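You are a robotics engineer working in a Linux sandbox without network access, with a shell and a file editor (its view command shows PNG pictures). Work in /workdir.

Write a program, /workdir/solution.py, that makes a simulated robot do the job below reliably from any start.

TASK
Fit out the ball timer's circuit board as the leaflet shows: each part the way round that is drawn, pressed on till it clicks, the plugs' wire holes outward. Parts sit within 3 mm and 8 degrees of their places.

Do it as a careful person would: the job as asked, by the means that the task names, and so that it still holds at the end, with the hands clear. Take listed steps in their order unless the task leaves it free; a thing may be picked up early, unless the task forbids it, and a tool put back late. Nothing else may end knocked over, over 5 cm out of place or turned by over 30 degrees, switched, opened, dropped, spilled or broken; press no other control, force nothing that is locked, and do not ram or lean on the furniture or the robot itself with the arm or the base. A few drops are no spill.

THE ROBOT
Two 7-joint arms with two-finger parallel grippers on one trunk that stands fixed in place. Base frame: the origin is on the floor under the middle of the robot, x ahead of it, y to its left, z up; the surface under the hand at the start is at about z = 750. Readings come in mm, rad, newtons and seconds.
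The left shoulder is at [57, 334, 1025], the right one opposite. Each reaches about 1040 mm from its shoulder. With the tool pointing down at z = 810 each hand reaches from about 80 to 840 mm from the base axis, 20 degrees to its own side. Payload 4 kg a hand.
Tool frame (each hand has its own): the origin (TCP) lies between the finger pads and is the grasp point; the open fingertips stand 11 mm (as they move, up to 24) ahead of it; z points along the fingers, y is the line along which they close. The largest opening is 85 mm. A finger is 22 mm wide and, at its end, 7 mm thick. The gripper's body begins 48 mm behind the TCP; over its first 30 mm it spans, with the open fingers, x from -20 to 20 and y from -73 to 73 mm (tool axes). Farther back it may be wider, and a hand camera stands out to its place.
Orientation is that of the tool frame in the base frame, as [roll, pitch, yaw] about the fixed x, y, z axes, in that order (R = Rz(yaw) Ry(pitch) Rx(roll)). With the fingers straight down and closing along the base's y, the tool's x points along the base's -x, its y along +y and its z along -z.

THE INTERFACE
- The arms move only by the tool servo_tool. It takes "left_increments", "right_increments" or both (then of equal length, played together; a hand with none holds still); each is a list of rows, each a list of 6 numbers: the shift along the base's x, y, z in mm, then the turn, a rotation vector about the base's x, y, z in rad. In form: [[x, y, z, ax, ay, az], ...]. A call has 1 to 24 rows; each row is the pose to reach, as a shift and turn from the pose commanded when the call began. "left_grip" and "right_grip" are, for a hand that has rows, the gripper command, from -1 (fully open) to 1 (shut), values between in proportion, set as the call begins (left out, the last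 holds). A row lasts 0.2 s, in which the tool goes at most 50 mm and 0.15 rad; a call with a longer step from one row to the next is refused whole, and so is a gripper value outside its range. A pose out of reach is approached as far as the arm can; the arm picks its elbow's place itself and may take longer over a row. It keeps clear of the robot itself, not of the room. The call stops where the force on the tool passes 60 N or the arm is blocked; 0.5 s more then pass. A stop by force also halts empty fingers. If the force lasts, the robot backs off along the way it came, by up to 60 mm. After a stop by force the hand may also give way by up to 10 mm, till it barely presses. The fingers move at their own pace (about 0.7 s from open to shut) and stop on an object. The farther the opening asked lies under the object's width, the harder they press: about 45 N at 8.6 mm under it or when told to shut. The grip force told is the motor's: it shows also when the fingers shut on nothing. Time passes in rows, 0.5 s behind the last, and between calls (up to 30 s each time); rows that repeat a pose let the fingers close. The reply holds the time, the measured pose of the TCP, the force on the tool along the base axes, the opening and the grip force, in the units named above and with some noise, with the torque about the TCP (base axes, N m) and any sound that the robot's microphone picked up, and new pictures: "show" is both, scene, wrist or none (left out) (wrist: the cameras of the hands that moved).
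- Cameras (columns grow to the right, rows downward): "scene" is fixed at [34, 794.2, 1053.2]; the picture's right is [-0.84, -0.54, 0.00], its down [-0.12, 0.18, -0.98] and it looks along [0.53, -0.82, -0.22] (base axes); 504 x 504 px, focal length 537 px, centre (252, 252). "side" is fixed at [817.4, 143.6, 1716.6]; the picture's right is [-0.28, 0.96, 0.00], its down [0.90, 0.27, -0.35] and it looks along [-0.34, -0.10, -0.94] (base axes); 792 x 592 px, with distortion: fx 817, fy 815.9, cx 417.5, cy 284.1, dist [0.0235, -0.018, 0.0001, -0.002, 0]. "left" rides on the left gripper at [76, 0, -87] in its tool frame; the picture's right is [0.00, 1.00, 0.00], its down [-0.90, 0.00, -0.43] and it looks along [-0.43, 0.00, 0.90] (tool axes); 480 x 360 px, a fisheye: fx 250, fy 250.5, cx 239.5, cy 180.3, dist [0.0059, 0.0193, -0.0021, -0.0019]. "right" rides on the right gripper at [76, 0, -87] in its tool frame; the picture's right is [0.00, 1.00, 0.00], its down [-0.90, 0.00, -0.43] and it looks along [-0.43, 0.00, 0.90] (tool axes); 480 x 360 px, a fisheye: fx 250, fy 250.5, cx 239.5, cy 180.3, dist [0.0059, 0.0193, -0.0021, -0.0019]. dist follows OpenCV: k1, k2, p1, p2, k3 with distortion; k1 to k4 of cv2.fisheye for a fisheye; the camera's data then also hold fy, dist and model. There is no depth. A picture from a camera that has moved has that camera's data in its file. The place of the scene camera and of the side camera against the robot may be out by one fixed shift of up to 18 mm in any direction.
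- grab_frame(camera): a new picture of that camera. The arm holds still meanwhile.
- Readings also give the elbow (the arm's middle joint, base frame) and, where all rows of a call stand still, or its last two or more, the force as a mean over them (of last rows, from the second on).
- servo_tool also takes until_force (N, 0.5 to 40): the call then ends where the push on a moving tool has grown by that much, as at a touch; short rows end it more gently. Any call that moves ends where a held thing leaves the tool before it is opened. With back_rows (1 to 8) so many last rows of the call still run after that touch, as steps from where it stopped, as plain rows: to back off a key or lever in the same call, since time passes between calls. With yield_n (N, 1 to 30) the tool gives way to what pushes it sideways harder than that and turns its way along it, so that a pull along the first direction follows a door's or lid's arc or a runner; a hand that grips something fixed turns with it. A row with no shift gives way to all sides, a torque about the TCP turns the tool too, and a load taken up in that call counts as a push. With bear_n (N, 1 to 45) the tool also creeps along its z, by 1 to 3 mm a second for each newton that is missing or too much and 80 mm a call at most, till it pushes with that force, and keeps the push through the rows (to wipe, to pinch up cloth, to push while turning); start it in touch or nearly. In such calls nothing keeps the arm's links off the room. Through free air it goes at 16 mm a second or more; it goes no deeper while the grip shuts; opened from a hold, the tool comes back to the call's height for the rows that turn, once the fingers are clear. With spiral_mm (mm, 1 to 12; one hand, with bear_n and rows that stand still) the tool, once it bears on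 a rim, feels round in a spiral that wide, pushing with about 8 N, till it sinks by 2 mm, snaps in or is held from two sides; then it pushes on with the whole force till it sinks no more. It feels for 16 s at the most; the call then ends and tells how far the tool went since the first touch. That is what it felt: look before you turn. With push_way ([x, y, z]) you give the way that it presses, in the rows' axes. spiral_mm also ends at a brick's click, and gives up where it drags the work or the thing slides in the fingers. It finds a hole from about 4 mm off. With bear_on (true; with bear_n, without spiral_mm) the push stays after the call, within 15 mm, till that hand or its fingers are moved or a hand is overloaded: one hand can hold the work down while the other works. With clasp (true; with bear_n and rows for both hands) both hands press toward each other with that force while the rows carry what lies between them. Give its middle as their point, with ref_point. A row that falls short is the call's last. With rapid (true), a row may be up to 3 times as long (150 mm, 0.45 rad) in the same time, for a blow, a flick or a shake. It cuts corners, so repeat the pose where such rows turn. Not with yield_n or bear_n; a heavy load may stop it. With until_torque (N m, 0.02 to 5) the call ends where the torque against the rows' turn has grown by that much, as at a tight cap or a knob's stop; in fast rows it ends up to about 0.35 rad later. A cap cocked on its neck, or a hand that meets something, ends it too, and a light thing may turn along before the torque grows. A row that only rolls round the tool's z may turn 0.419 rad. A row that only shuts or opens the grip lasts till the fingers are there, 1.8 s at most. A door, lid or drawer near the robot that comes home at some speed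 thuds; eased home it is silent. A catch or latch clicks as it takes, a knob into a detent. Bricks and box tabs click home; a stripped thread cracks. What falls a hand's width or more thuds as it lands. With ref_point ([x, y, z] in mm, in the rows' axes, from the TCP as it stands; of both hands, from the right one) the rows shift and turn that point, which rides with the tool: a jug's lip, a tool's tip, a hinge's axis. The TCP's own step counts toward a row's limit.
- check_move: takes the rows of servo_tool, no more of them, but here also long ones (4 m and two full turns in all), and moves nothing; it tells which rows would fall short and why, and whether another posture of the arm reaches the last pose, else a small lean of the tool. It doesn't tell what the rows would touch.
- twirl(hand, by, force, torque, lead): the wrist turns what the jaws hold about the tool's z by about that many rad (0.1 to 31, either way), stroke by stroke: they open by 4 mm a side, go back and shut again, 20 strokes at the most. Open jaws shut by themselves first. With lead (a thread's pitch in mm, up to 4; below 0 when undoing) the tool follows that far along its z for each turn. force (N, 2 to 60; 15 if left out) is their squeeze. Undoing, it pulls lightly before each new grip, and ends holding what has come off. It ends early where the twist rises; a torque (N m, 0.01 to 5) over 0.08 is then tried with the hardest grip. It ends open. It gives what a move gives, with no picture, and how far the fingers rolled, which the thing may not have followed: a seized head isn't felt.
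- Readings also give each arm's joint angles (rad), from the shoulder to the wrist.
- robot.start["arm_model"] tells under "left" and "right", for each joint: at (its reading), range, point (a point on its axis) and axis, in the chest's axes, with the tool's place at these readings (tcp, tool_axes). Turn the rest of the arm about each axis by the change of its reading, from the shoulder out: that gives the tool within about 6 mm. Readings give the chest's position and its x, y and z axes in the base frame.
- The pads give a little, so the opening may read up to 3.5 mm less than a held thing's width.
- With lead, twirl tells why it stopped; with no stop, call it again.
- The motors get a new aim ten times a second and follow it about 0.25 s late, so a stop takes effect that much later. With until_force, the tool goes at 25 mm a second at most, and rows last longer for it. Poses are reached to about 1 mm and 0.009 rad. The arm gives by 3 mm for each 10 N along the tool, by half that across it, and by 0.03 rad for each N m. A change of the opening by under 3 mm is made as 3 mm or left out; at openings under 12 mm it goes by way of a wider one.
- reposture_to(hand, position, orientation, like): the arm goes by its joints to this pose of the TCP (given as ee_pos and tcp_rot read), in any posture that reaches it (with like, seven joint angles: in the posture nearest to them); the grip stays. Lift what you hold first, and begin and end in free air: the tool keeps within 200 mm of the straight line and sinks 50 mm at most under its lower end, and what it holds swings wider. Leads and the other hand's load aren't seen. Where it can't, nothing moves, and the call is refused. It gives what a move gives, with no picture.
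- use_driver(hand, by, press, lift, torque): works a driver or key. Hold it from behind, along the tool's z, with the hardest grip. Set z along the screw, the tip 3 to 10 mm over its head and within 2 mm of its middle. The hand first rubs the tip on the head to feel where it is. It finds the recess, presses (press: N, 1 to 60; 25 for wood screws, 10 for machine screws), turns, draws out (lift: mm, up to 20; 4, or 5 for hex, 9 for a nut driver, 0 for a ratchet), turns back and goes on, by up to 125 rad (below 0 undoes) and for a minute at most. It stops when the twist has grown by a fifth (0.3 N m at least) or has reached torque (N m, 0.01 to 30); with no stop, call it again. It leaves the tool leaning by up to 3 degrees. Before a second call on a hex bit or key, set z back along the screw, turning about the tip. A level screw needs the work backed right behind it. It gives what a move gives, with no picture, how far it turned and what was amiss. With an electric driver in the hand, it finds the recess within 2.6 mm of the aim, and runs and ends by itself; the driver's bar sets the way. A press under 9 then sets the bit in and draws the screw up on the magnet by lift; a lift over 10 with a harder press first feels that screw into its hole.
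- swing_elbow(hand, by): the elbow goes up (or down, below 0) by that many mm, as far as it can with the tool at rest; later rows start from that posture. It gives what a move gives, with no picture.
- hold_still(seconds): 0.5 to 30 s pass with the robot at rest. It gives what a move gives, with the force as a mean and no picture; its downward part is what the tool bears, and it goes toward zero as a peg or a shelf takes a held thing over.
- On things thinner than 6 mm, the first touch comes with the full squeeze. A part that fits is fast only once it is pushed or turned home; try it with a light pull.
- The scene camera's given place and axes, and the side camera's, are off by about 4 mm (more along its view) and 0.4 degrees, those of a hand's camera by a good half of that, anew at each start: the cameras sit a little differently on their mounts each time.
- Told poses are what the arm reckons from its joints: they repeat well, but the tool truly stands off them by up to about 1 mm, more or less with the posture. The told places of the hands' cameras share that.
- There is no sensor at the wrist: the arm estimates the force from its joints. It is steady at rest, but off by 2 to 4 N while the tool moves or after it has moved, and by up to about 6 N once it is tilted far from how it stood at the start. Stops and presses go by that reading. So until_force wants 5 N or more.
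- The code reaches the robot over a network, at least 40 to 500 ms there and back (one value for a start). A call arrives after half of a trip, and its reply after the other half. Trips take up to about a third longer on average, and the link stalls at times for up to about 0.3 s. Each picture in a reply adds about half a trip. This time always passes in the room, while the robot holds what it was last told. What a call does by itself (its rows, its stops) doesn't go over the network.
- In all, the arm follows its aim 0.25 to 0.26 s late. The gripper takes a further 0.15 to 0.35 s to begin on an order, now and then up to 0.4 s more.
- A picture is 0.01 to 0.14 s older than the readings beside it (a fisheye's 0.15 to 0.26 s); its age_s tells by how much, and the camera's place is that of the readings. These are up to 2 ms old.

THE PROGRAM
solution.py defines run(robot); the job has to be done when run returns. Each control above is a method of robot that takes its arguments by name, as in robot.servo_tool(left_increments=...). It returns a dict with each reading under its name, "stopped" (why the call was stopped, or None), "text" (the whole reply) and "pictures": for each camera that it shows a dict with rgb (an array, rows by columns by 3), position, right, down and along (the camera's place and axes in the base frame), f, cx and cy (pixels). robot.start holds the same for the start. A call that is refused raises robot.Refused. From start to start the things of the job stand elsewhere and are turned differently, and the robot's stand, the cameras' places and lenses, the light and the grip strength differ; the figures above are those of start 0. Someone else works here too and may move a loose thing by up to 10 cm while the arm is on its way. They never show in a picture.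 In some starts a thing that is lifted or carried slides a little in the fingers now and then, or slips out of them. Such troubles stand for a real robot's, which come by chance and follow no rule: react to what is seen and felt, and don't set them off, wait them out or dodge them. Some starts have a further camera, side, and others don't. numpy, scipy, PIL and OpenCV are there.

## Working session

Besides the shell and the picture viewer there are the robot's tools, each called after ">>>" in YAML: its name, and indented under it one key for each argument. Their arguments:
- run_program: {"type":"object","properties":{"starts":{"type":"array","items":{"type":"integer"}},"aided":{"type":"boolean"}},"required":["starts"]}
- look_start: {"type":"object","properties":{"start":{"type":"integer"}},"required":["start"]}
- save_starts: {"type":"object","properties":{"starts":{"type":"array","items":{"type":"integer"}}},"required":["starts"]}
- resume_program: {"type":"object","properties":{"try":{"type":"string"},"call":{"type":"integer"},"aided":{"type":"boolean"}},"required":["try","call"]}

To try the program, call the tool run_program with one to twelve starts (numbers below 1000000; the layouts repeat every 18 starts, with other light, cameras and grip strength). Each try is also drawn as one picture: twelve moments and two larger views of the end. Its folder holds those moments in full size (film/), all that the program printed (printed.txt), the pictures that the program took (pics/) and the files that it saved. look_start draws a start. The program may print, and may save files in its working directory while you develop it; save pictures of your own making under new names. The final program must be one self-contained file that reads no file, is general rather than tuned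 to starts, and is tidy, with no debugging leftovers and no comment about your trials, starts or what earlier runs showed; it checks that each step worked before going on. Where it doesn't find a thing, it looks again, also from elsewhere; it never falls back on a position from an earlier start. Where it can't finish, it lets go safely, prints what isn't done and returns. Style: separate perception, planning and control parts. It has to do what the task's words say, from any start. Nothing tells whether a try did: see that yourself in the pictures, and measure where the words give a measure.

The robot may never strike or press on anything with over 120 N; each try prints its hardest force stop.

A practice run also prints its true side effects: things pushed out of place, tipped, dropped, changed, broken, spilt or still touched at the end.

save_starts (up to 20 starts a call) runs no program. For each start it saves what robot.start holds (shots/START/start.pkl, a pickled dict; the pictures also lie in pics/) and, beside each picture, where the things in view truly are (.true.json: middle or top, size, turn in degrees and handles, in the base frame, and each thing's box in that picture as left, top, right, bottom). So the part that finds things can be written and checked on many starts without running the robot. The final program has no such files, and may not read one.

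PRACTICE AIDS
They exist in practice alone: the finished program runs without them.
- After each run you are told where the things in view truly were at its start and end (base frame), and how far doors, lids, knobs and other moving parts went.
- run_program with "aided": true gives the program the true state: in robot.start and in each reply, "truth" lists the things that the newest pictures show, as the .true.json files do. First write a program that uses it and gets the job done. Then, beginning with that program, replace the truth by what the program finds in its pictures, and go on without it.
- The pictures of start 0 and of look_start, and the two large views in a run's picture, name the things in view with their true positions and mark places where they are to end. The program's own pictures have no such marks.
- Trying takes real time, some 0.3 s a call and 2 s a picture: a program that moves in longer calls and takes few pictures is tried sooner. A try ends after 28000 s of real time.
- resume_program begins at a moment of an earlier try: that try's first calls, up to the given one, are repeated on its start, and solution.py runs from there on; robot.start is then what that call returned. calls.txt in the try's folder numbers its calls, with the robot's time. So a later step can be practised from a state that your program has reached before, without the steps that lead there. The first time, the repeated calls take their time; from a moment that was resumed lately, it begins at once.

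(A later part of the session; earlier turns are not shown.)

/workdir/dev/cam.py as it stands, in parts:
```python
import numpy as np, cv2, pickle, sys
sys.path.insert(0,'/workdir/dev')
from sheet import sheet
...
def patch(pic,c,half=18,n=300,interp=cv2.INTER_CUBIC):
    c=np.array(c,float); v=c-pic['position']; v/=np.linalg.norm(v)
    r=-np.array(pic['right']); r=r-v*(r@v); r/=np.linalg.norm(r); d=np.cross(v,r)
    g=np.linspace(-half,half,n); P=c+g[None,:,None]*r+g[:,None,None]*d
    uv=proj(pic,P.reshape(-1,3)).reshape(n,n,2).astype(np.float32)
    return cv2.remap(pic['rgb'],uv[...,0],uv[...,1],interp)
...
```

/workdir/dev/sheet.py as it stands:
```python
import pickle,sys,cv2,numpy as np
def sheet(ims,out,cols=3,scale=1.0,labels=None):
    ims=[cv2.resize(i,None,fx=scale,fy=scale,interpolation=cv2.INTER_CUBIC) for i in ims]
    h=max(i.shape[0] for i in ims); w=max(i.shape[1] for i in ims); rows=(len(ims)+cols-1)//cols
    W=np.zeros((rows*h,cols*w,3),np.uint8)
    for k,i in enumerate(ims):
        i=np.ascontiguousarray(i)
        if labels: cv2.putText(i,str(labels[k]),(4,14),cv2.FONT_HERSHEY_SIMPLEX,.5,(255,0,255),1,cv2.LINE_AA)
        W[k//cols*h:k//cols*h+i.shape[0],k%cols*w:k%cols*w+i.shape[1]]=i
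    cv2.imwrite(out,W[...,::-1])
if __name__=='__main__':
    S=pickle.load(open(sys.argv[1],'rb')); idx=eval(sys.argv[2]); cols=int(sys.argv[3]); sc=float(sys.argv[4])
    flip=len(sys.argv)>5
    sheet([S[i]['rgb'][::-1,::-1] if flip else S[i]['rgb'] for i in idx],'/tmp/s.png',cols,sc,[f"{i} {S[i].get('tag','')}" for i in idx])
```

View /tmp/s.png

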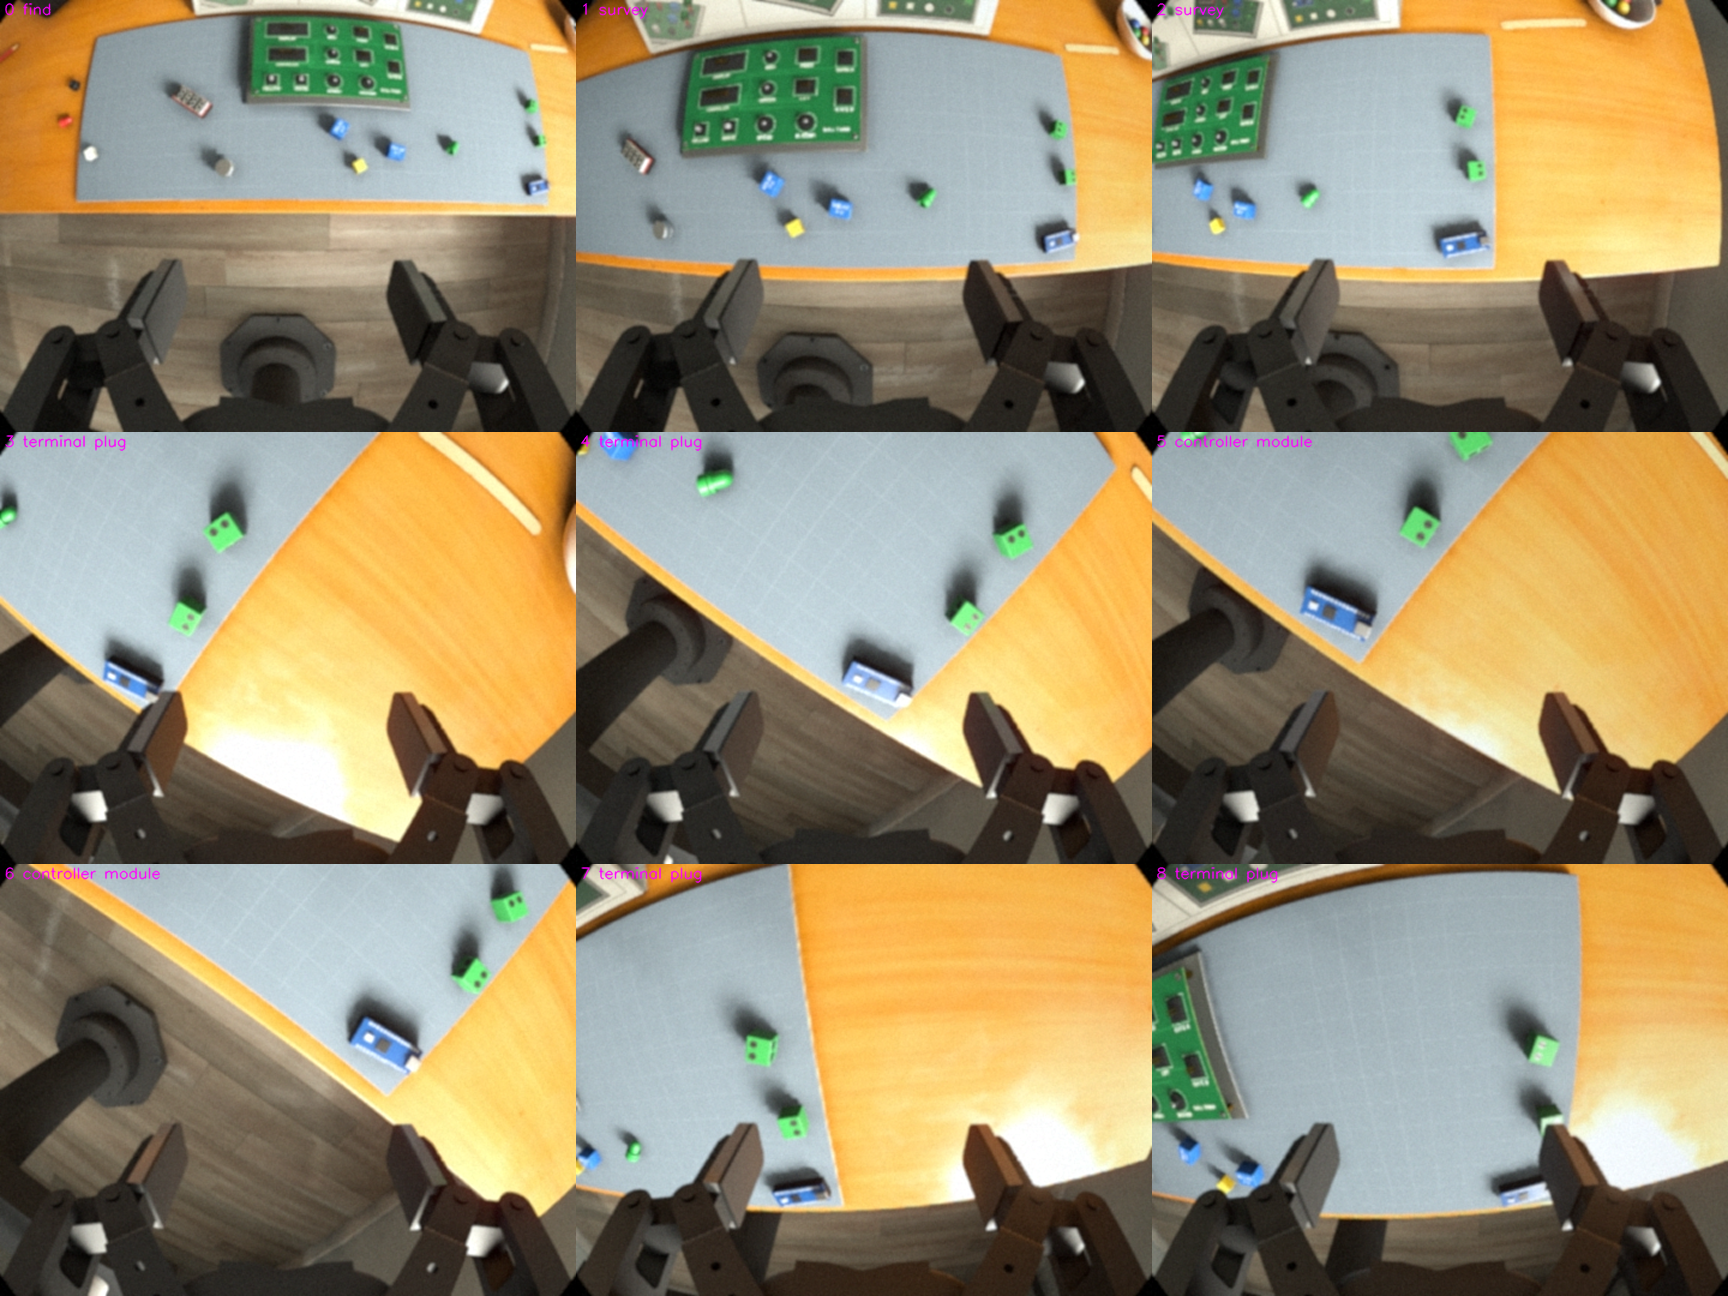

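>>> run_program:
  starts: [20,23,24,25,30,33,21,32]
  aided: true

```text
start 20: the program ran to its end; ended at 105 s after 71 calls; force stops 0; side effects: none; picture: runs/011_start20/film.png
truly, at the start (base frame, mm): display module middle [622.0, 140.0, 765.0], turned -25.0 degrees; controller module middle [572.0, -179.0, 764.0], turned 37.0 degrees; relay middle [731.0, -371.0, 765.0], turned -26.0 degrees; relay middle [539.0, -117.0, 765.0], turned -51.0 degrees; red lamp middle [570.0, -135.0, 763.0], turned -99.0 degrees; green lamp middle [578.0, -251.0, 763.0], turned -34.0 degrees; buzzer middle [727.0, 66.0, 763.0], turned -24.0 degrees; speed knob middle [557.0, 152.0, 765.0], turned 141.0 degrees; yellow button cap middle [640.0, 45.0, 762.0], turned 35.0 degrees; white button cap middle [751.0, 216.0, 756.0], turned 156.0 degrees; terminal plug middle [546.0, -367.0, 764.0], turned -43.0 degrees; terminal plug middle [656.0, -356.0, 764.0], turned 19.0 degrees; grey work board middle [640.0, -140.0, 753.0], turned -90.0 degrees; timer circuit board middle [690.0, -140.0, 770.0], turned -90.0 degrees; ctrl key middle [865.0, 340.0, 854.0], slid to -0.0 (shut 0.0, open 2.0); fn key middle [877.0, 323.0, 854.0], slid to -0.0 (shut 0.0, open 2.0)
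truly, at the end (base frame, mm): display module middle [622.0, 140.0, 765.0], turned -25.0 degrees; controller module middle [572.0, -179.0, 764.0], turned 37.0 degrees; relay middle [731.0, -371.0, 765.0], turned -26.0 degrees; relay middle [539.0, -117.0, 765.0], turned -51.0 degrees; red lamp middle [570.0, -135.0, 763.0], turned -99.0 degrees; green lamp middle [578.0, -251.0, 763.0], turned -34.0 degrees; buzzer middle [727.0, 66.0, 763.0], turned -24.0 degrees; speed knob middle [557.0, 152.0, 765.0], turned 141.0 degrees; yellow button cap middle [640.0, 45.0, 762.0], turned 35.0 degrees; white button cap middle [751.0, 216.0, 756.0], turned 156.0 degrees; terminal plug middle [546.0, -367.0, 764.0], turned -43.0 degrees; terminal plug middle [656.0, -356.0, 764.0], turned 19.0 degrees; grey work board middle [640.0, -140.0, 753.0], turned -90.0 degrees; timer circuit board middle [690.0, -140.0, 770.0], turned -90.0 degrees; carrying handle middle [927.0, 192.0, 793.0], turned to 0.0 degrees (shut 0.0, open 90.0); alt key middle [889.0, 306.0, 854.0], slid to -0.0 (shut 0.0, open 2.0)
truly, parts that move: ctrl key slides from 0 (shut) to 2 (open) mm: -0 at the start, -0 to -0 on the way, -0 at the end; fn key slides from 0 (shut) to 2 (open) mm: -0 at the start, -0 to -0 on the way, -0 at the end; carrying handle turns from 0 (shut) to 90 (open) degrees: 0 at the start, 0 to 0 on the way, 0 at the end; space key slides from 0 (shut) to 2 (open) mm: -0 at the start, -0 to -0 on the way, -0 at the end; alt key slides from 0 (shut) to 2 (open) mm: -0 at the start, -0 to -0 on the way, -0 at the end; left arrow key slides from 0 (shut) to 2 (open) mm: -0 at the start, -0 to -0 on the way, -0 at the end; left shift key slides from 0 (shut) to 2 (open) mm: -0 at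 the start, -0 to -0 on the way, -0 at the end
   tidy True [ 1.03 -0.06  1.18  0.01 -0.14 -0.01  0.17]
park True
True
board [{'name': 'timer circuit board', 'centre': [690.0, -140.0, 770.0], 'size': [200.0, 126.0, 26.0], 'yaw': -90.0, 'tilt': 0, 'foot_top_z': [757.0, 783.0]}]
   tidy True [ 0.69 -0.11  0.92  0.   -0.65 -0.19  0.6 ]
survey True
survey True
park True
survey True
survey True
real 136.58742499351501

start 23: the program ran to its end; ended at 105 s after 69 calls; force stops 0; side effects: none; picture: runs/011_start23/film.png
truly, at the start (base frame, mm): display module middle [605.0, 299.0, 765.0], turned -27.0 degrees; controller module middle [632.0, -183.0, 764.0], turned 83.0 degrees; relay middle [701.0, -142.0, 765.0], turned -75.0 degrees; relay middle [646.0, -1.0, 765.0], turned -1.0 degrees; red lamp middle [713.0, 285.0, 763.0], turned -16.0 degrees; green lamp middle [771.0, -339.0, 756.0], turned -81.0 degrees; buzzer middle [619.0, 54.0, 763.0], turned -153.0 degrees; speed knob middle [640.0, 239.0, 765.0], turned 61.0 degrees; yellow button cap middle [603.0, 137.0, 762.0], turned -94.0 degrees; white button cap middle [664.0, 162.0, 762.0], turned 72.0 degrees; terminal plug middle [569.0, -213.0, 764.0], turned -25.0 degrees; terminal plug middle [599.0, -47.0, 764.0], turned -158.0 degrees; grey work board middle [690.0, 10.0, 753.0], turned -90.0 degrees; timer circuit board middle [740.0, 10.0, 770.0], turned -90.0 degrees; ball timer leaflet middle [922.0, -20.0, 883.0], turned -90.0 degrees
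truly, at the end (base frame, mm): display module middle [605.0, 299.0, 765.0], turned -27.0 degrees; controller module middle [632.0, -183.0, 764.0], turned 83.0 degrees; relay middle [701.0, -142.0, 765.0], turned -75.0 degrees; relay middle [646.0, -1.0, 765.0], turned -1.0 degrees; red lamp middle [713.0, 285.0, 763.0], turned -16.0 degrees; green lamp middle [771.0, -339.0, 756.0], turned -81.0 degrees; buzzer middle [619.0, 54.0, 763.0], turned -153.0 degrees; speed knob middle [640.0, 239.0, 765.0], turned 61.0 degrees; yellow button cap middle [603.0, 137.0, 762.0], turned -94.0 degrees; white button cap middle [664.0, 162.0, 762.0], turned 72.0 degrees; terminal plug middle [569.0, -213.0, 764.0], turned -25.0 degrees; terminal plug middle [599.0, -47.0, 764.0], turned -158.0 degrees; grey work board middle [690.0, 10.0, 753.0], turned -90.0 degrees; timer circuit board middle [740.0, 10.0, 770.0], turned -90.0 degrees; ball timer leaflet middle [922.0, -20.0, 883.0], turned -90.0 degrees
truly, parts that move: ctrl key slides from 0 (shut) to 2 (open) mm: -0 at the start, -0 to -0 on the way, -0 at the end; fn key slides from 0 (shut) to 2 (open) mm: -0 at the start, -0 to -0 on the way, -0 at the end; carrying handle turns from 0 (shut) to 90 (open) degrees: 0 at the start, 0 to 0 on the way, 0 at the end; alt key slides from 0 (shut) to 2 (open) mm: -0 at the start, -0 to -0 on the way, -0 at the end; space key slides from 0 (shut) to 2 (open) mm: -0 at the start, -0 to -0 on the way, -0 at the end
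park True
True
board [{'name': 'timer circuit board', 'centre': [740.0, 10.0, 770.0], 'size': [200.0, 126.0, 26.0], 'yaw': -90.0, 'tilt': 0, 'foot_top_z': [757.0, 783.0]}]
survey True
   tidy True [ 0.74 -0.18  1.09  0.   -0.94 -0.27  0.83]
survey True
park True
survey True
survey True
real 133.76083183288574

start 24: the program ran to its end; ended at 102 s after 70 calls; force stops 0; side effects: none; picture: runs/011_start24/film.png
truly, at the start (base frame, mm): display module middle [520.0, 333.0, 765.0], turned -121.0 degrees; controller module middle [550.0, -277.0, 764.0], turned 114.0 degrees; relay middle [630.0, -193.0, 765.0], turned 122.0 degrees; relay middle [552.0, -6.0, 765.0], turned -70.0 degrees; red lamp middle [502.0, 380.0, 763.0], turned 32.0 degrees; green lamp middle [599.0, -295.0, 760.0], turned -99.0 degrees; buzzer middle [611.0, 189.0, 763.0], turned 86.0 degrees; speed knob middle [571.0, 337.0, 765.0], turned -97.0 degrees; yellow button cap middle [619.0, 250.0, 762.0], turned -69.0 degrees; white button cap middle [470.0, 23.0, 762.0], turned -24.0 degrees; terminal plug middle [485.0, -100.0, 764.0], turned 124.0 degrees; terminal plug middle [555.0, 32.0, 764.0], turned 9.0 degrees; grey work board middle [590.0, 60.0, 753.0], turned -90.0 degrees; timer circuit board middle [640.0, 60.0, 770.0], turned -90.0 degrees; ball timer leaflet middle [822.0, 30.0, 883.0], turned -90.0 degrees
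truly, at the end (base frame, mm): display module middle [520.0, 262.0, 765.0], turned -129.0 degrees; controller module middle [550.0, -277.0, 764.0], turned 114.0 degrees; relay middle [630.0, -193.0, 765.0], turned 122.0 degrees; relay middle [552.0, -6.0, 765.0], turned -70.0 degrees; red lamp middle [502.0, 380.0, 763.0], turned 32.0 degrees; green lamp middle [599.0, -295.0, 760.0], turned -99.0 degrees; buzzer middle [611.0, 189.0, 763.0], turned 86.0 degrees; speed knob middle [571.0, 337.0, 765.0], turned -97.0 degrees; yellow button cap middle [619.0, 250.0, 762.0], turned -69.0 degrees; white button cap middle [470.0, 23.0, 762.0], turned -24.0 degrees; terminal plug middle [485.0, -100.0, 764.0], turned 124.0 degrees; terminal plug middle [555.0, 32.0, 764.0], turned 9.0 degrees; grey work board middle [590.0, 60.0, 753.0], turned -90.0 degrees; timer circuit board middle [640.0, 60.0, 770.0], turned -90.0 degrees; ball timer leaflet middle [822.0, 30.0, 883.0], turned -90.0 degrees
truly, parts that move: ctrl key slides from 0 (shut) to 2 (open) mm: -0 at the start, -0 to -0 on the way, -0 at the end; fn key slides from 0 (shut) to 2 (open) mm: -0 at the start, -0 to -0 on the way, -0 at the end; carrying handle turns from 0 (shut) to 90 (open) degrees: 0 at the start, 0 to 0 on the way, 0 at the end
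   tidy True [ 2.04  0.05  2.42  0.03 -0.33  0.02  0.44]
park True
True
board [{'name': 'timer circuit board', 'centre': [640.0, 60.0, 770.0], 'size': [200.0, 126.0, 26.0], 'yaw': -90.0, 'tilt': 0, 'foot_top_z': [757.0, 783.0]}]
survey True
   tidy True [ 0.98 -0.14  1.24  0.01 -0.72 -0.24  0.71]
survey True
park True
survey True
survey True
real 129.64654803276062

start 25: the program ran to its end; ended at 103 s after 76 calls; force stops 0; side effects: none; picture: runs/011_start25/film.png
truly, at the start (base frame, mm): display module middle [560.0, 279.0, 765.0], turned -84.0 degrees; controller module middle [619.0, -282.0, 764.0], turned 116.0 degrees; relay middle [479.0, -191.0, 765.0], turned 6.0 degrees; relay middle [520.0, -302.0, 765.0], turned -94.0 degrees; red lamp middle [704.0, 173.0, 763.0], turned 5.0 degrees; green lamp middle [540.0, -394.0, 756.0], turned -6.0 degrees; buzzer middle [601.0, -178.0, 763.0], turned -5.0 degrees; speed knob middle [668.0, 222.0, 765.0], turned -14.0 degrees; yellow button cap middle [546.0, 62.0, 762.0], turned 78.0 degrees; white button cap middle [623.0, 315.0, 755.0], turned -114.0 degrees; terminal plug middle [671.0, -334.0, 764.0], turned 158.0 degrees; terminal plug middle [670.0, -300.0, 764.0], turned 72.0 degrees; grey work board middle [590.0, -40.0, 753.0], turned -90.0 degrees; timer circuit board middle [640.0, -40.0, 770.0], turned -90.0 degrees; ball timer leaflet middle [822.0, -70.0, 883.0], turned -90.0 degrees; craft stick middle [745.0, -450.0, 751.0], turned -78.0 degrees
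truly, at the end (base frame, mm): display module middle [560.0, 279.0, 765.0], turned -84.0 degrees; controller module middle [619.0, -282.0, 764.0], turned 116.0 degrees; relay middle [479.0, -191.0, 765.0], turned 6.0 degrees; relay middle [520.0, -302.0, 765.0], turned -94.0 degrees; red lamp middle [704.0, 173.0, 763.0], turned 5.0 degrees; green lamp middle [540.0, -394.0, 756.0], turned -6.0 degrees; buzzer middle [601.0, -178.0, 763.0], turned -5.0 degrees; speed knob middle [668.0, 222.0, 765.0], turned -14.0 degrees; yellow button cap middle [546.0, 62.0, 762.0], turned 78.0 degrees; white button cap middle [623.0, 315.0, 755.0], turned -114.0 degrees; terminal plug middle [671.0, -334.0, 764.0], turned 158.0 degrees; terminal plug middle [670.0, -300.0, 764.0], turned 72.0 degrees; grey work board middle [590.0, -40.0, 753.0], turned -90.0 degrees; timer circuit board middle [640.0, -40.0, 770.0], turned -90.0 degrees; ball timer leaflet middle [822.0, -70.0, 883.0], turned -90.0 degrees; carrying handle middle [877.0, 292.0, 793.0], turned to 0.0 degrees (shut 0.0, open 90.0)
truly, parts that move: ctrl key slides from 0 (shut) to 2 (open) mm: -0 at the start, -0 to -0 on the way, -0 at the end; fn key slides from 0 (shut) to 2 (open) mm: -0 at the start, -0 to -0 on the way, -0 at the end; carrying handle turns from 0 (shut) to 90 (open) degrees: 0 at the start, 0 to 0 on the way, 0 at the end; alt key slides from 0 (shut) to 2 (open) mm: -0 at the start, -0 to -0 on the way, -0 at the end; space key slides from 0 (shut) to 2 (open) mm: -0 at the start, -0 to -0 on the way, -0 at the end; left shift key slides from 0 (shut) to 2 (open) mm: -0 at the start, -0 to -0 on the way, -0 at the end; left arrow key slides from 0 (shut) to 2 (open) mm: -0 at the start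, -0 to -0 on the way, -0 at the end; up arrow key slides from 0 (shut) to 2 (open) mm: -0 at the start, -0 to -0 on the way, -0 at the end
park True
True
board [{'name': 'timer circuit board', 'centre': [640.0, -40.0, 770.0], 'size': [200.0, 126.0, 26.0], 'yaw': -90.0, 'tilt': 0, 'foot_top_z': [757.0, 783.0]}]
survey True
survey True
   tidy True [ 0.92 -0.06  1.07  0.   -0.14 -0.01  0.17]
park True
survey True
survey True
real 140.03718185424805

start 30: the program ran to its end; ended at 86 s after 71 calls; force stops 0; side effects: none; picture: runs/011_start30/film.png
truly, at the start (base frame, mm): display module middle [609.0, 225.0, 765.0], turned -2.0 degrees; controller module middle [626.0, -54.0, 764.0], turned 151.0 degrees; relay middle [745.0, -272.0, 765.0], turned -157.0 degrees; relay middle [661.0, -225.0, 765.0], turned -38.0 degrees; red lamp middle [651.0, 349.0, 763.0], turned -62.0 degrees; green lamp middle [574.0, -155.0, 763.0], turned 102.0 degrees; buzzer middle [581.0, 269.0, 763.0], turned -41.0 degrees; speed knob middle [705.0, 380.0, 765.0], turned 70.0 degrees; yellow button cap middle [641.0, 96.0, 762.0], turned 78.0 degrees; white button cap middle [781.0, 280.0, 762.0], turned -58.0 degrees; terminal plug middle [568.0, 65.0, 764.0], turned -54.0 degrees; terminal plug middle [601.0, -295.0, 758.0], turned -161.0 degrees; grey work board middle [690.0, 60.0, 753.0], turned -90.0 degrees; timer circuit board middle [740.0, 60.0, 770.0], turned -90.0 degrees
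truly, at the end (base frame, mm): display module middle [609.0, 225.0, 765.0], turned -2.0 degrees; controller module middle [626.0, -54.0, 764.0], turned 151.0 degrees; relay middle [745.0, -272.0, 765.0], turned -157.0 degrees; relay middle [661.0, -225.0, 765.0], turned -38.0 degrees; red lamp middle [651.0, 349.0, 763.0], turned -62.0 degrees; green lamp middle [574.0, -155.0, 763.0], turned 102.0 degrees; buzzer middle [581.0, 269.0, 763.0], turned -41.0 degrees; speed knob middle [705.0, 380.0, 765.0], turned 70.0 degrees; yellow button cap middle [641.0, 96.0, 762.0], turned 78.0 degrees; white button cap middle [781.0, 280.0, 762.0], turned -58.0 degrees; terminal plug middle [568.0, 65.0, 764.0], turned -54.0 degrees; terminal plug middle [601.0, -295.0, 758.0], turned -161.0 degrees; grey work board middle [690.0, 60.0, 753.0], turned -90.0 degrees; timer circuit board middle [740.0, 60.0, 770.0], turned -90.0 degrees; ball timer leaflet middle [922.0, 30.0, 883.0], turned -90.0 degrees
truly, parts that move: ctrl key slides from 0 (shut) to 2 (open) mm: -0 at the start, -0 to -0 on the way, -0 at the end; fn key slides from 0 (shut) to 2 (open) mm: -0 at the start, -0 to -0 on the way, -0 at the end; carrying handle turns from 0 (shut) to 90 (open) degrees: 0 at the start, 0 to 0 on the way, 0 at the end; space key slides from 0 (shut) to 2 (open) mm: -0 at the start, -0 to -0 on the way, -0 at the end; alt key slides from 0 (shut) to 2 (open) mm: -0 at the start, -0 to -0 on the way, -0 at the end; left shift key slides from 0 (shut) to 2 (open) mm: -0 at the start, -0 to -0 on the way, -0 at the end
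park True
True
board [{'name': 'timer circuit board', 'centre': [740.0, 60.0, 770.0], 'size': [200.0, 126.0, 26.0], 'yaw': -90.0, 'tilt': 0, 'foot_top_z': [757.0, 783.0]}]
survey True
   tidy True [ 0.67 -0.09  0.95  0.01 -0.81 -0.18  0.71]
survey True
park True
survey True
survey True
real 113.67175436019897

start 33: the program ran to its end; ended at 98 s after 71 calls; force stops 0; side effects: none; picture: runs/011_start33/film.png
truly, at the start (base frame, mm): display module middle [545.0, 48.0, 765.0], turned -143.0 degrees; controller module middle [636.0, -319.0, 764.0], turned 45.0 degrees; relay middle [539.0, -344.0, 765.0], turned -168.0 degrees; relay middle [569.0, -12.0, 765.0], turned 139.0 degrees; red lamp middle [762.0, 170.0, 763.0], turned 13.0 degrees; green lamp middle [707.0, 110.0, 763.0], turned -128.0 degrees; buzzer middle [568.0, -116.0, 763.0], turned -53.0 degrees; speed knob middle [560.0, 133.0, 765.0], turned -34.0 degrees; yellow button cap middle [620.0, 314.0, 755.0], turned 101.0 degrees; white button cap middle [583.0, 246.0, 762.0], turned -148.0 degrees; terminal plug middle [542.0, -243.0, 764.0], turned -43.0 degrees; terminal plug middle [718.0, -313.0, 764.0], turned 24.0 degrees; ctrl key middle [865.0, 440.0, 854.0], slid to -0.0 (shut 0.0, open 2.0); fn key middle [877.0, 423.0, 854.0], slid to -0.0 (shut 0.0, open 2.0); alt key middle [889.0, 406.0, 854.0], slid to -0.0 (shut 0.0, open 2.0); grey work board middle [640.0, -40.0, 753.0], turned -90.0 degrees
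truly, at the end (base frame, mm): display module middle [545.0, 48.0, 765.0], turned -143.0 degrees; controller module middle [636.0, -319.0, 764.0], turned 45.0 degrees; relay middle [539.0, -344.0, 765.0], turned -168.0 degrees; relay middle [569.0, -12.0, 765.0], turned 139.0 degrees; red lamp middle [762.0, 170.0, 763.0], turned 13.0 degrees; green lamp middle [707.0, 110.0, 763.0], turned -128.0 degrees; buzzer middle [568.0, -116.0, 763.0], turned -53.0 degrees; speed knob middle [560.0, 133.0, 765.0], turned -34.0 degrees; yellow button cap middle [620.0, 314.0, 755.0], turned 101.0 degrees; white button cap middle [583.0, 246.0, 762.0], turned -148.0 degrees; terminal plug middle [542.0, -243.0, 764.0], turned -43.0 degrees; terminal plug middle [718.0, -313.0, 764.0], turned 24.0 degrees; grey work board middle [640.0, -40.0, 753.0], turned -90.0 degrees; timer circuit board middle [690.0, -40.0, 770.0], turned -90.0 degrees; ball timer leaflet middle [872.0, -70.0, 883.0], turned -90.0 degrees
truly, parts that move: ctrl key slides from 0 (shut) to 2 (open) mm: -0 at the start, -0 to -0 on the way, -0 at the end; fn key slides from 0 (shut) to 2 (open) mm: -0 at the start, -0 to -0 on the way, -0 at the end; alt key slides from 0 (shut) to 2 (open) mm: -0 at the start, -0 to -0 on the way, -0 at the end; carrying handle turns from 0 (shut) to 90 (open) degrees: 0 at the start, 0 to 0 on the way, 0 at the end; left shift key slides from 0 (shut) to 2 (open) mm: -0 at the start, -0 to -0 on the way, -0 at the end; X key slides from 0 (shut) to 2 (open) mm: -0 at the start, -0 to -0 on the way, -0 at the end
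park True
True
board [{'name': 'timer circuit board', 'centre': [690.0, -40.0, 770.0], 'size': [200.0, 126.0, 26.0], 'yaw': -90.0, 'tilt': 0, 'foot_top_z': [757.0, 783.0]}]
survey True
   tidy True [ 0.75 -0.21  1.06 -0.01 -0.88 -0.25  0.82]
survey True
park True
survey True
survey True
real 126.80851078033447

start 21: the program ran to its end; ended at 101 s after 77 calls; force stops 0; side effects: none; picture: runs/011_start21/film.png
truly, at the start (base frame, mm): display module middle [748.0, 374.0, 765.0], turned -70.0 degrees; controller module middle [712.0, -166.0, 764.0], turned 1.0 degrees; relay middle [673.0, 129.0, 765.0], turned -32.0 degrees; relay middle [700.0, -248.0, 765.0], turned -174.0 degrees; red lamp middle [704.0, 308.0, 763.0], turned 7.0 degrees; green lamp middle [659.0, -201.0, 763.0], turned 16.0 degrees; buzzer middle [617.0, 320.0, 763.0], turned 43.0 degrees; speed knob middle [690.0, 396.0, 765.0], turned 158.0 degrees; yellow button cap middle [618.0, 272.0, 762.0], turned 108.0 degrees; white button cap middle [792.0, 288.0, 762.0], turned 139.0 degrees; terminal plug middle [746.0, -294.0, 757.0], turned 145.0 degrees; terminal plug middle [640.0, -24.0, 764.0], turned 124.0 degrees
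truly, at the end (base frame, mm): display module middle [748.0, 374.0, 765.0], turned -70.0 degrees; controller module middle [712.0, -166.0, 764.0], turned 1.0 degrees; relay middle [673.0, 129.0, 765.0], turned -32.0 degrees; relay middle [700.0, -248.0, 765.0], turned -174.0 degrees; red lamp middle [704.0, 308.0, 763.0], turned 7.0 degrees; green lamp middle [659.0, -201.0, 763.0], turned 16.0 degrees; buzzer middle [617.0, 320.0, 763.0], turned 43.0 degrees; speed knob middle [690.0, 396.0, 765.0], turned 158.0 degrees; yellow button cap middle [618.0, 272.0, 762.0], turned 108.0 degrees; white button cap middle [792.0, 288.0, 762.0], turned 139.0 degrees; terminal plug middle [746.0, -294.0, 757.0], turned 145.0 degrees; terminal plug middle [640.0, -24.0, 764.0], turned 124.0 degrees; grey work board middle [740.0, 60.0, 753.0], turned -90.0 degrees; timer circuit board middle [790.0, 60.0, 770.0], turned -90.0 degrees; ball timer leaflet middle [972.0, 30.0, 883.0], turned -90.0 degrees
truly, parts that move: ctrl key slides from 0 (shut) to 2 (open) mm: -0 at the start, -0 to -0 on the way, -0 at the end; fn key slides from 0 (shut) to 2 (open) mm: -0 at the start, -0 to -0 on the way, -0 at the end; carrying handle turns from 0 (shut) to 90 (open) degrees: 0 at the start, 0 to 0 on the way, 0 at the end; left shift key slides from 0 (shut) to 2 (open) mm: -0 at the start, -0 to -0 on the way, -0 at the end; space key slides from 0 (shut) to 2 (open) mm: -0 at the start, -0 to -0 on the way, -0 at the end
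park True
   tidy True [ 0.63  0.03  0.98  0.01 -0.7  -0.09  0.55]
True
board [{'name': 'timer circuit board', 'centre': [790.0, 60.0, 770.0], 'size': [200.0, 126.0, 26.0], 'yaw': -90.0, 'tilt': 0, 'foot_top_z': [757.0, 783.0]}]
survey True
survey True
   tidy True [ 1.14 -0.23  1.79  0.02 -1.36 -1.35  0.67]
   tidy True [-0.28  0.27 -1.02 -0.03  0.92  0.29 -0.39]
   tidy True [ 0.99 -0.06  1.15  0.   -0.14 -0.01  0.18]
park True
survey True
survey True
real 132.79904580116272

start 32: the program ran to its end; ended at 104 s after 70 calls; force stops 0; side effects: none; picture: runs/011_start32/film.png
truly, at the start (base frame, mm): display module middle [574.0, 164.0, 765.0], turned -105.0 degrees; controller module middle [597.0, -328.0, 764.0], turned -7.0 degrees; relay middle [639.0, -166.0, 765.0], turned -121.0 degrees; relay middle [653.0, -328.0, 765.0], turned -30.0 degrees; red lamp middle [648.0, 314.0, 763.0], turned -50.0 degrees; green lamp middle [753.0, -137.0, 763.0], turned 125.0 degrees; buzzer middle [643.0, 365.0, 756.0], turned -30.0 degrees; speed knob middle [566.0, 299.0, 765.0], turned 137.0 degrees; yellow button cap middle [540.0, -31.0, 762.0], turned 102.0 degrees; white button cap middle [522.0, 211.0, 762.0], turned 23.0 degrees; terminal plug middle [522.0, -278.0, 764.0], turned -75.0 degrees; terminal plug middle [593.0, -141.0, 764.0], turned -120.0 degrees; grey work board middle [640.0, 10.0, 753.0], turned -90.0 degrees; timer circuit board middle [690.0, 10.0, 770.0], turned -90.0 degrees; ctrl key middle [865.0, 490.0, 854.0], slid to -0.0 (shut 0.0, open 2.0); fn key middle [877.0, 473.0, 854.0], slid to -0.0 (shut 0.0, open 2.0)
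truly, at the end (base frame, mm): display module middle [574.0, 164.0, 765.0], turned -105.0 degrees; controller module middle [597.0, -328.0, 764.0], turned -7.0 degrees; relay middle [639.0, -166.0, 765.0], turned -121.0 degrees; relay middle [653.0, -328.0, 765.0], turned -30.0 degrees; red lamp middle [648.0, 314.0, 763.0], turned -50.0 degrees; green lamp middle [753.0, -137.0, 763.0], turned 125.0 degrees; buzzer middle [643.0, 365.0, 756.0], turned -30.0 degrees; speed knob middle [566.0, 299.0, 765.0], turned 137.0 degrees; yellow button cap middle [540.0, -31.0, 762.0], turned 102.0 degrees; white button cap middle [522.0, 211.0, 762.0], turned 23.0 degrees; terminal plug middle [522.0, -278.0, 764.0], turned -75.0 degrees; terminal plug middle [593.0, -141.0, 764.0], turned -120.0 degrees; grey work board middle [640.0, 10.0, 753.0], turned -90.0 degrees; timer circuit board middle [690.0, 10.0, 770.0], turned -90.0 degrees; ball timer leaflet middle [872.0, -20.0, 883.0], turned -90.0 degrees
truly, parts that move: ctrl key slides from 0 (shut) to 2 (open) mm: -0 at the start, -0 to -0 on the way, -0 at the end; fn key slides from 0 (shut) to 2 (open) mm: -0 at the start, -0 to -0 on the way, -0 at the end; carrying handle turns from 0 (shut) to 90 (open) degrees: 0 at the start, 0 to 0 on the way, 0 at the end; alt key slides from 0 (shut) to 2 (open) mm: -0 at the start, -0 to -0 on the way, -0 at the end; space key slides from 0 (shut) to 2 (open) mm: -0 at the start, -0 to -0 on the way, -0 at the end; left arrow key slides from 0 (shut) to 2 (open) mm: -0 at the start, -0 to -0 on the way, -0 at the end; left shift key slides from 0 (shut) to 2 (open) mm: -0 at the start, -0 to -0 on the way, -0 at the end
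park True
True
board [{'name': 'timer circuit board', 'centre': [690.0, 10.0, 770.0], 'size': [200.0, 126.0, 26.0], 'yaw': -90.0, 'tilt': 0, 'foot_top_z': [757.0, 783.0]}]
survey True
   tidy True [ 1.07 -0.21  1.46  0.01 -1.11 -0.3   1.03]
survey True
park True
survey True
survey True
real 128.80134844779968
```

```bash
cd /workdir; cat > dev/data.py <<'E'
import pickle, glob, numpy as np
def load(pattern='runs/01[01]_start*/shots.pkl'):
    return {f.split('/')[-2]: pickle.load(open(f,'rb')) for f in sorted(glob.glob('/workdir/'+pattern))}
E
cat > /tmp/m.py <<'E'
import sys; sys.path.insert(0,'/workdir/dev')
from cam import *; from data import *
D=load(); names=sys.argv[1].split(','); half=float(sys.argv[2]); n=int(sys.argv[3]); cols=int(sys.argv[4])
ims=[];lab=[]
for r,S in D.items():
    for i,s in enumerate(S):
        if s['tag'] in names:
            ims.append(patch(s,s['target']['centre'],half,n)); lab.append(f"{r[9:]}:{i} {s['target']['yaw']:.0f}")
sheet(ims,'/tmp/s.png',cols,1,lab); print(len(ims))
E
python3 /tmp/m.py "terminal plug" 18 170 10
```

```text
44
```

View /tmp/s.png

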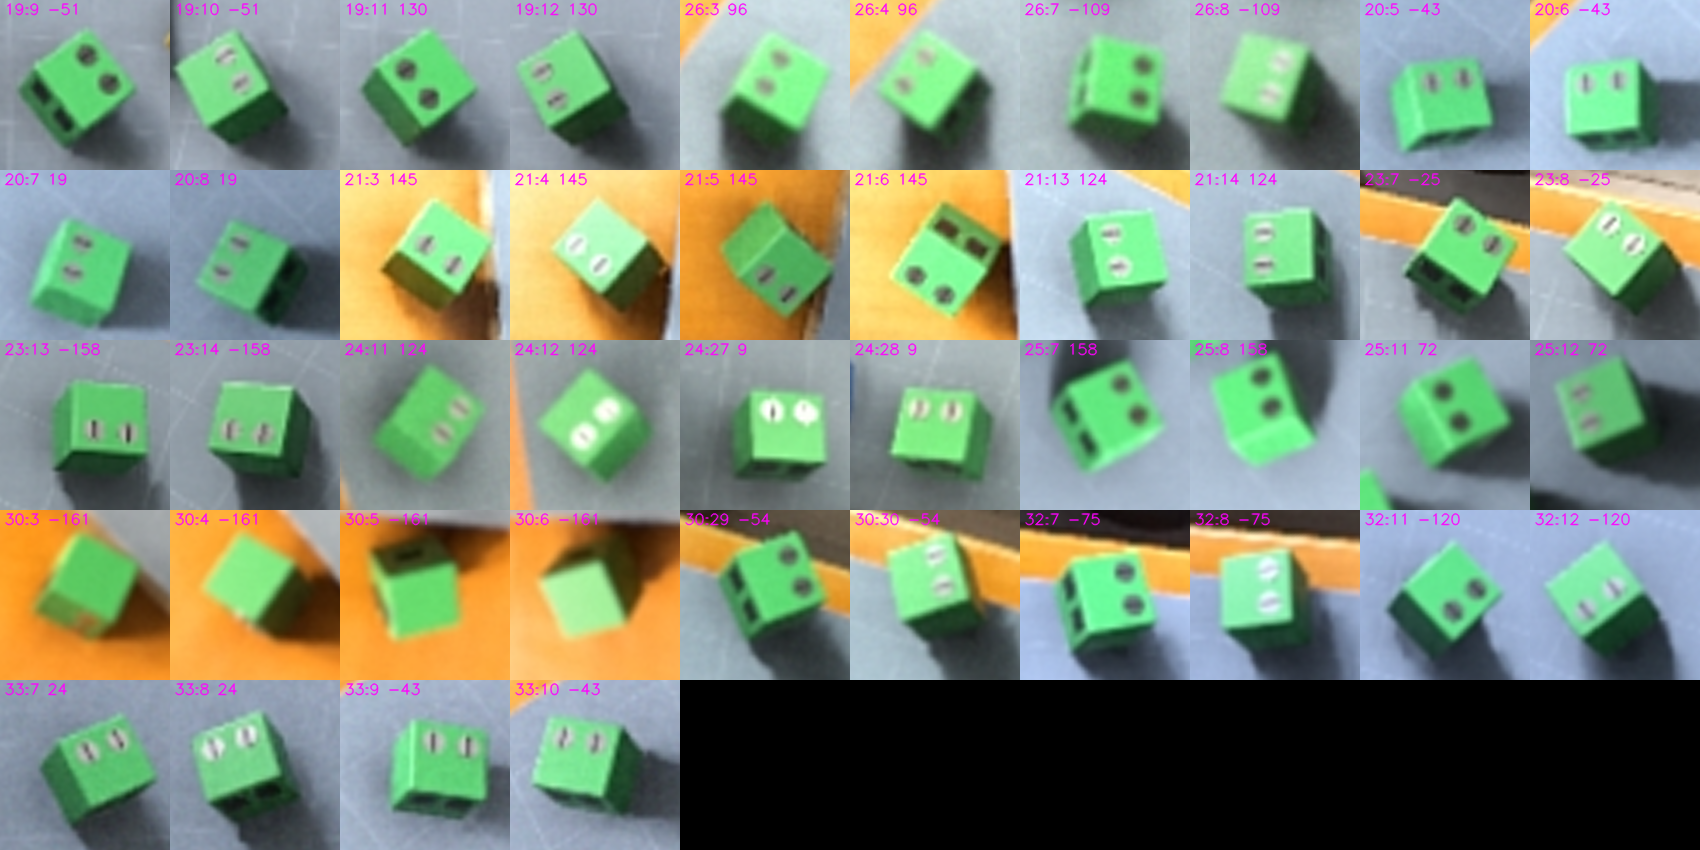

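```bash
cd /workdir; python3 /tmp/m.py "speed knob,buzzer,white button cap" 18 170 10; cp /tmp/s.png /tmp/s1.png;  python3 /tmp/m.py "red lamp,green lamp,yellow button cap" 18 170 10; cp /tmp/s.png /tmp/s2.png
```

```text
68
70
```

View /tmp/s1.png

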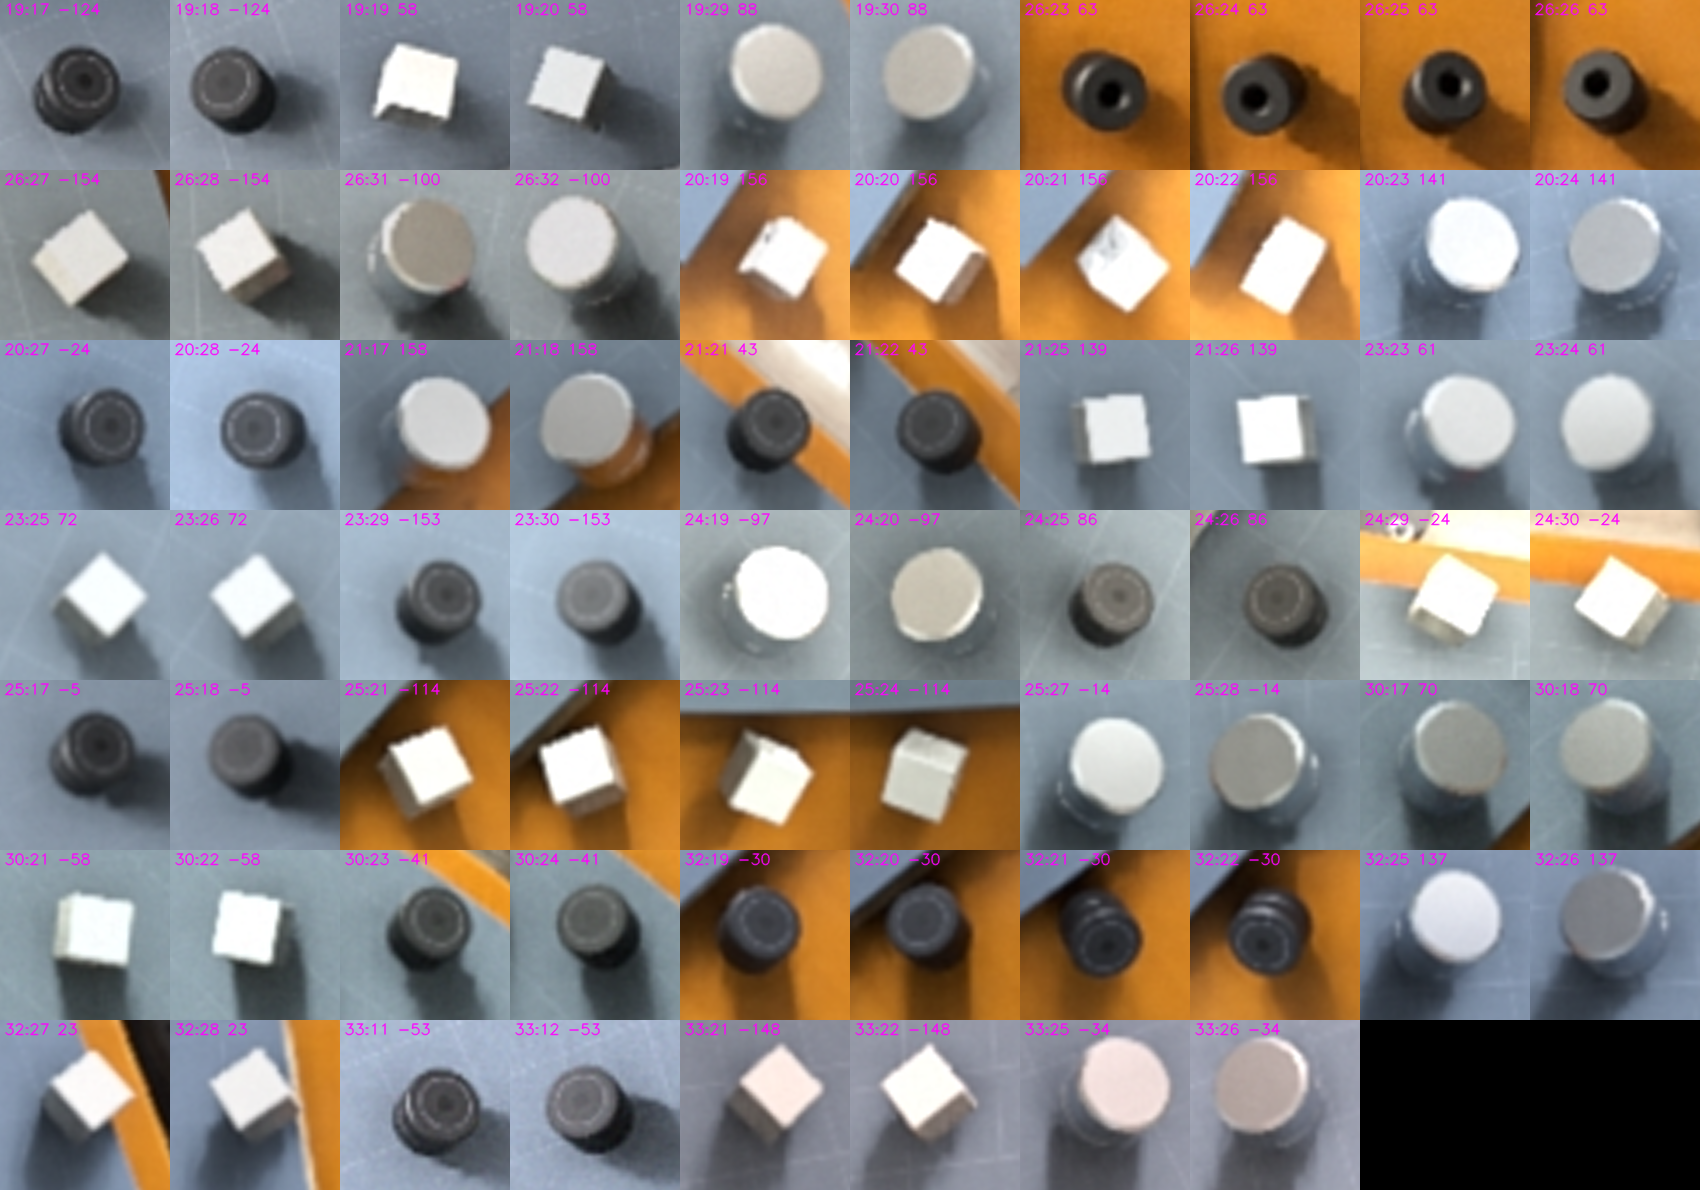

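View /tmp/s2.png

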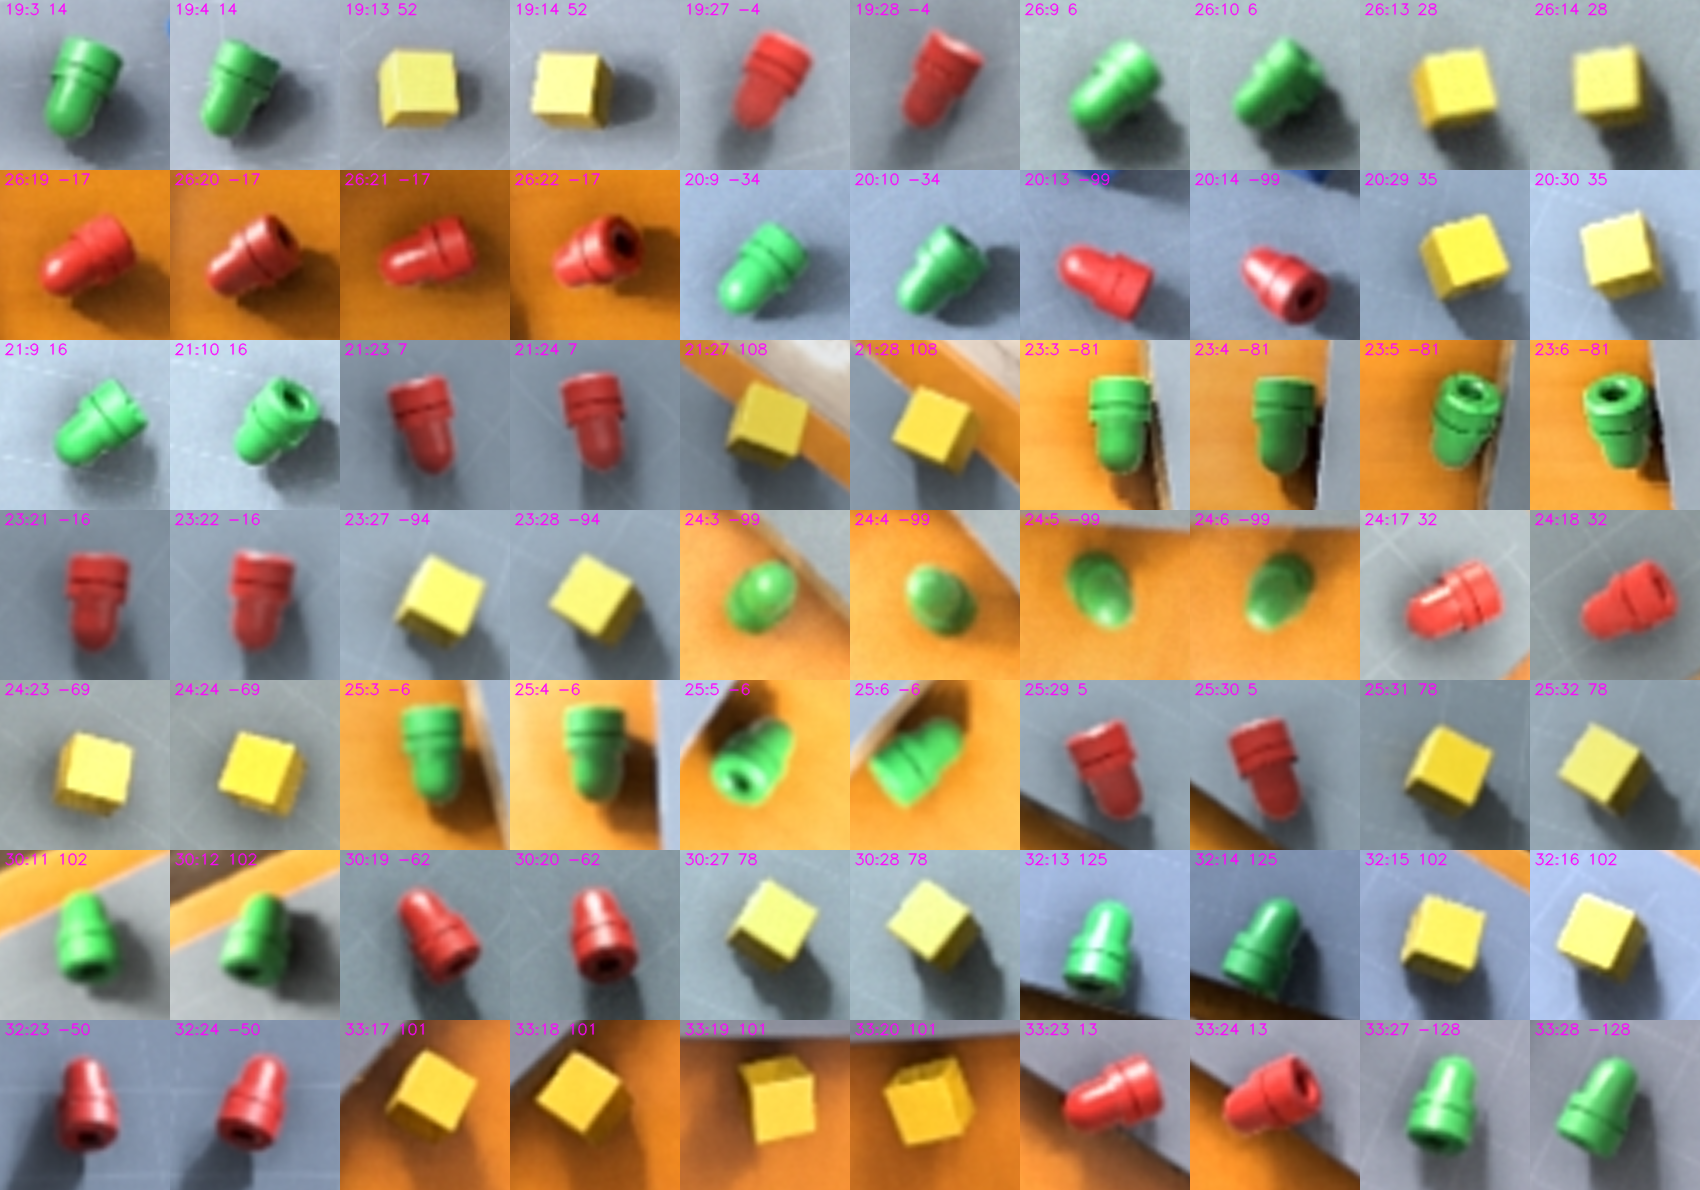

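```bash
cd /workdir; python3 /tmp/m.py "display module,controller module" 34 215 8; cp /tmp/s.png /tmp/s1.png;  python3 /tmp/m.py "relay" 18 170 10; cp /tmp/s.png /tmp/s2.png
```

```text
42
40
```

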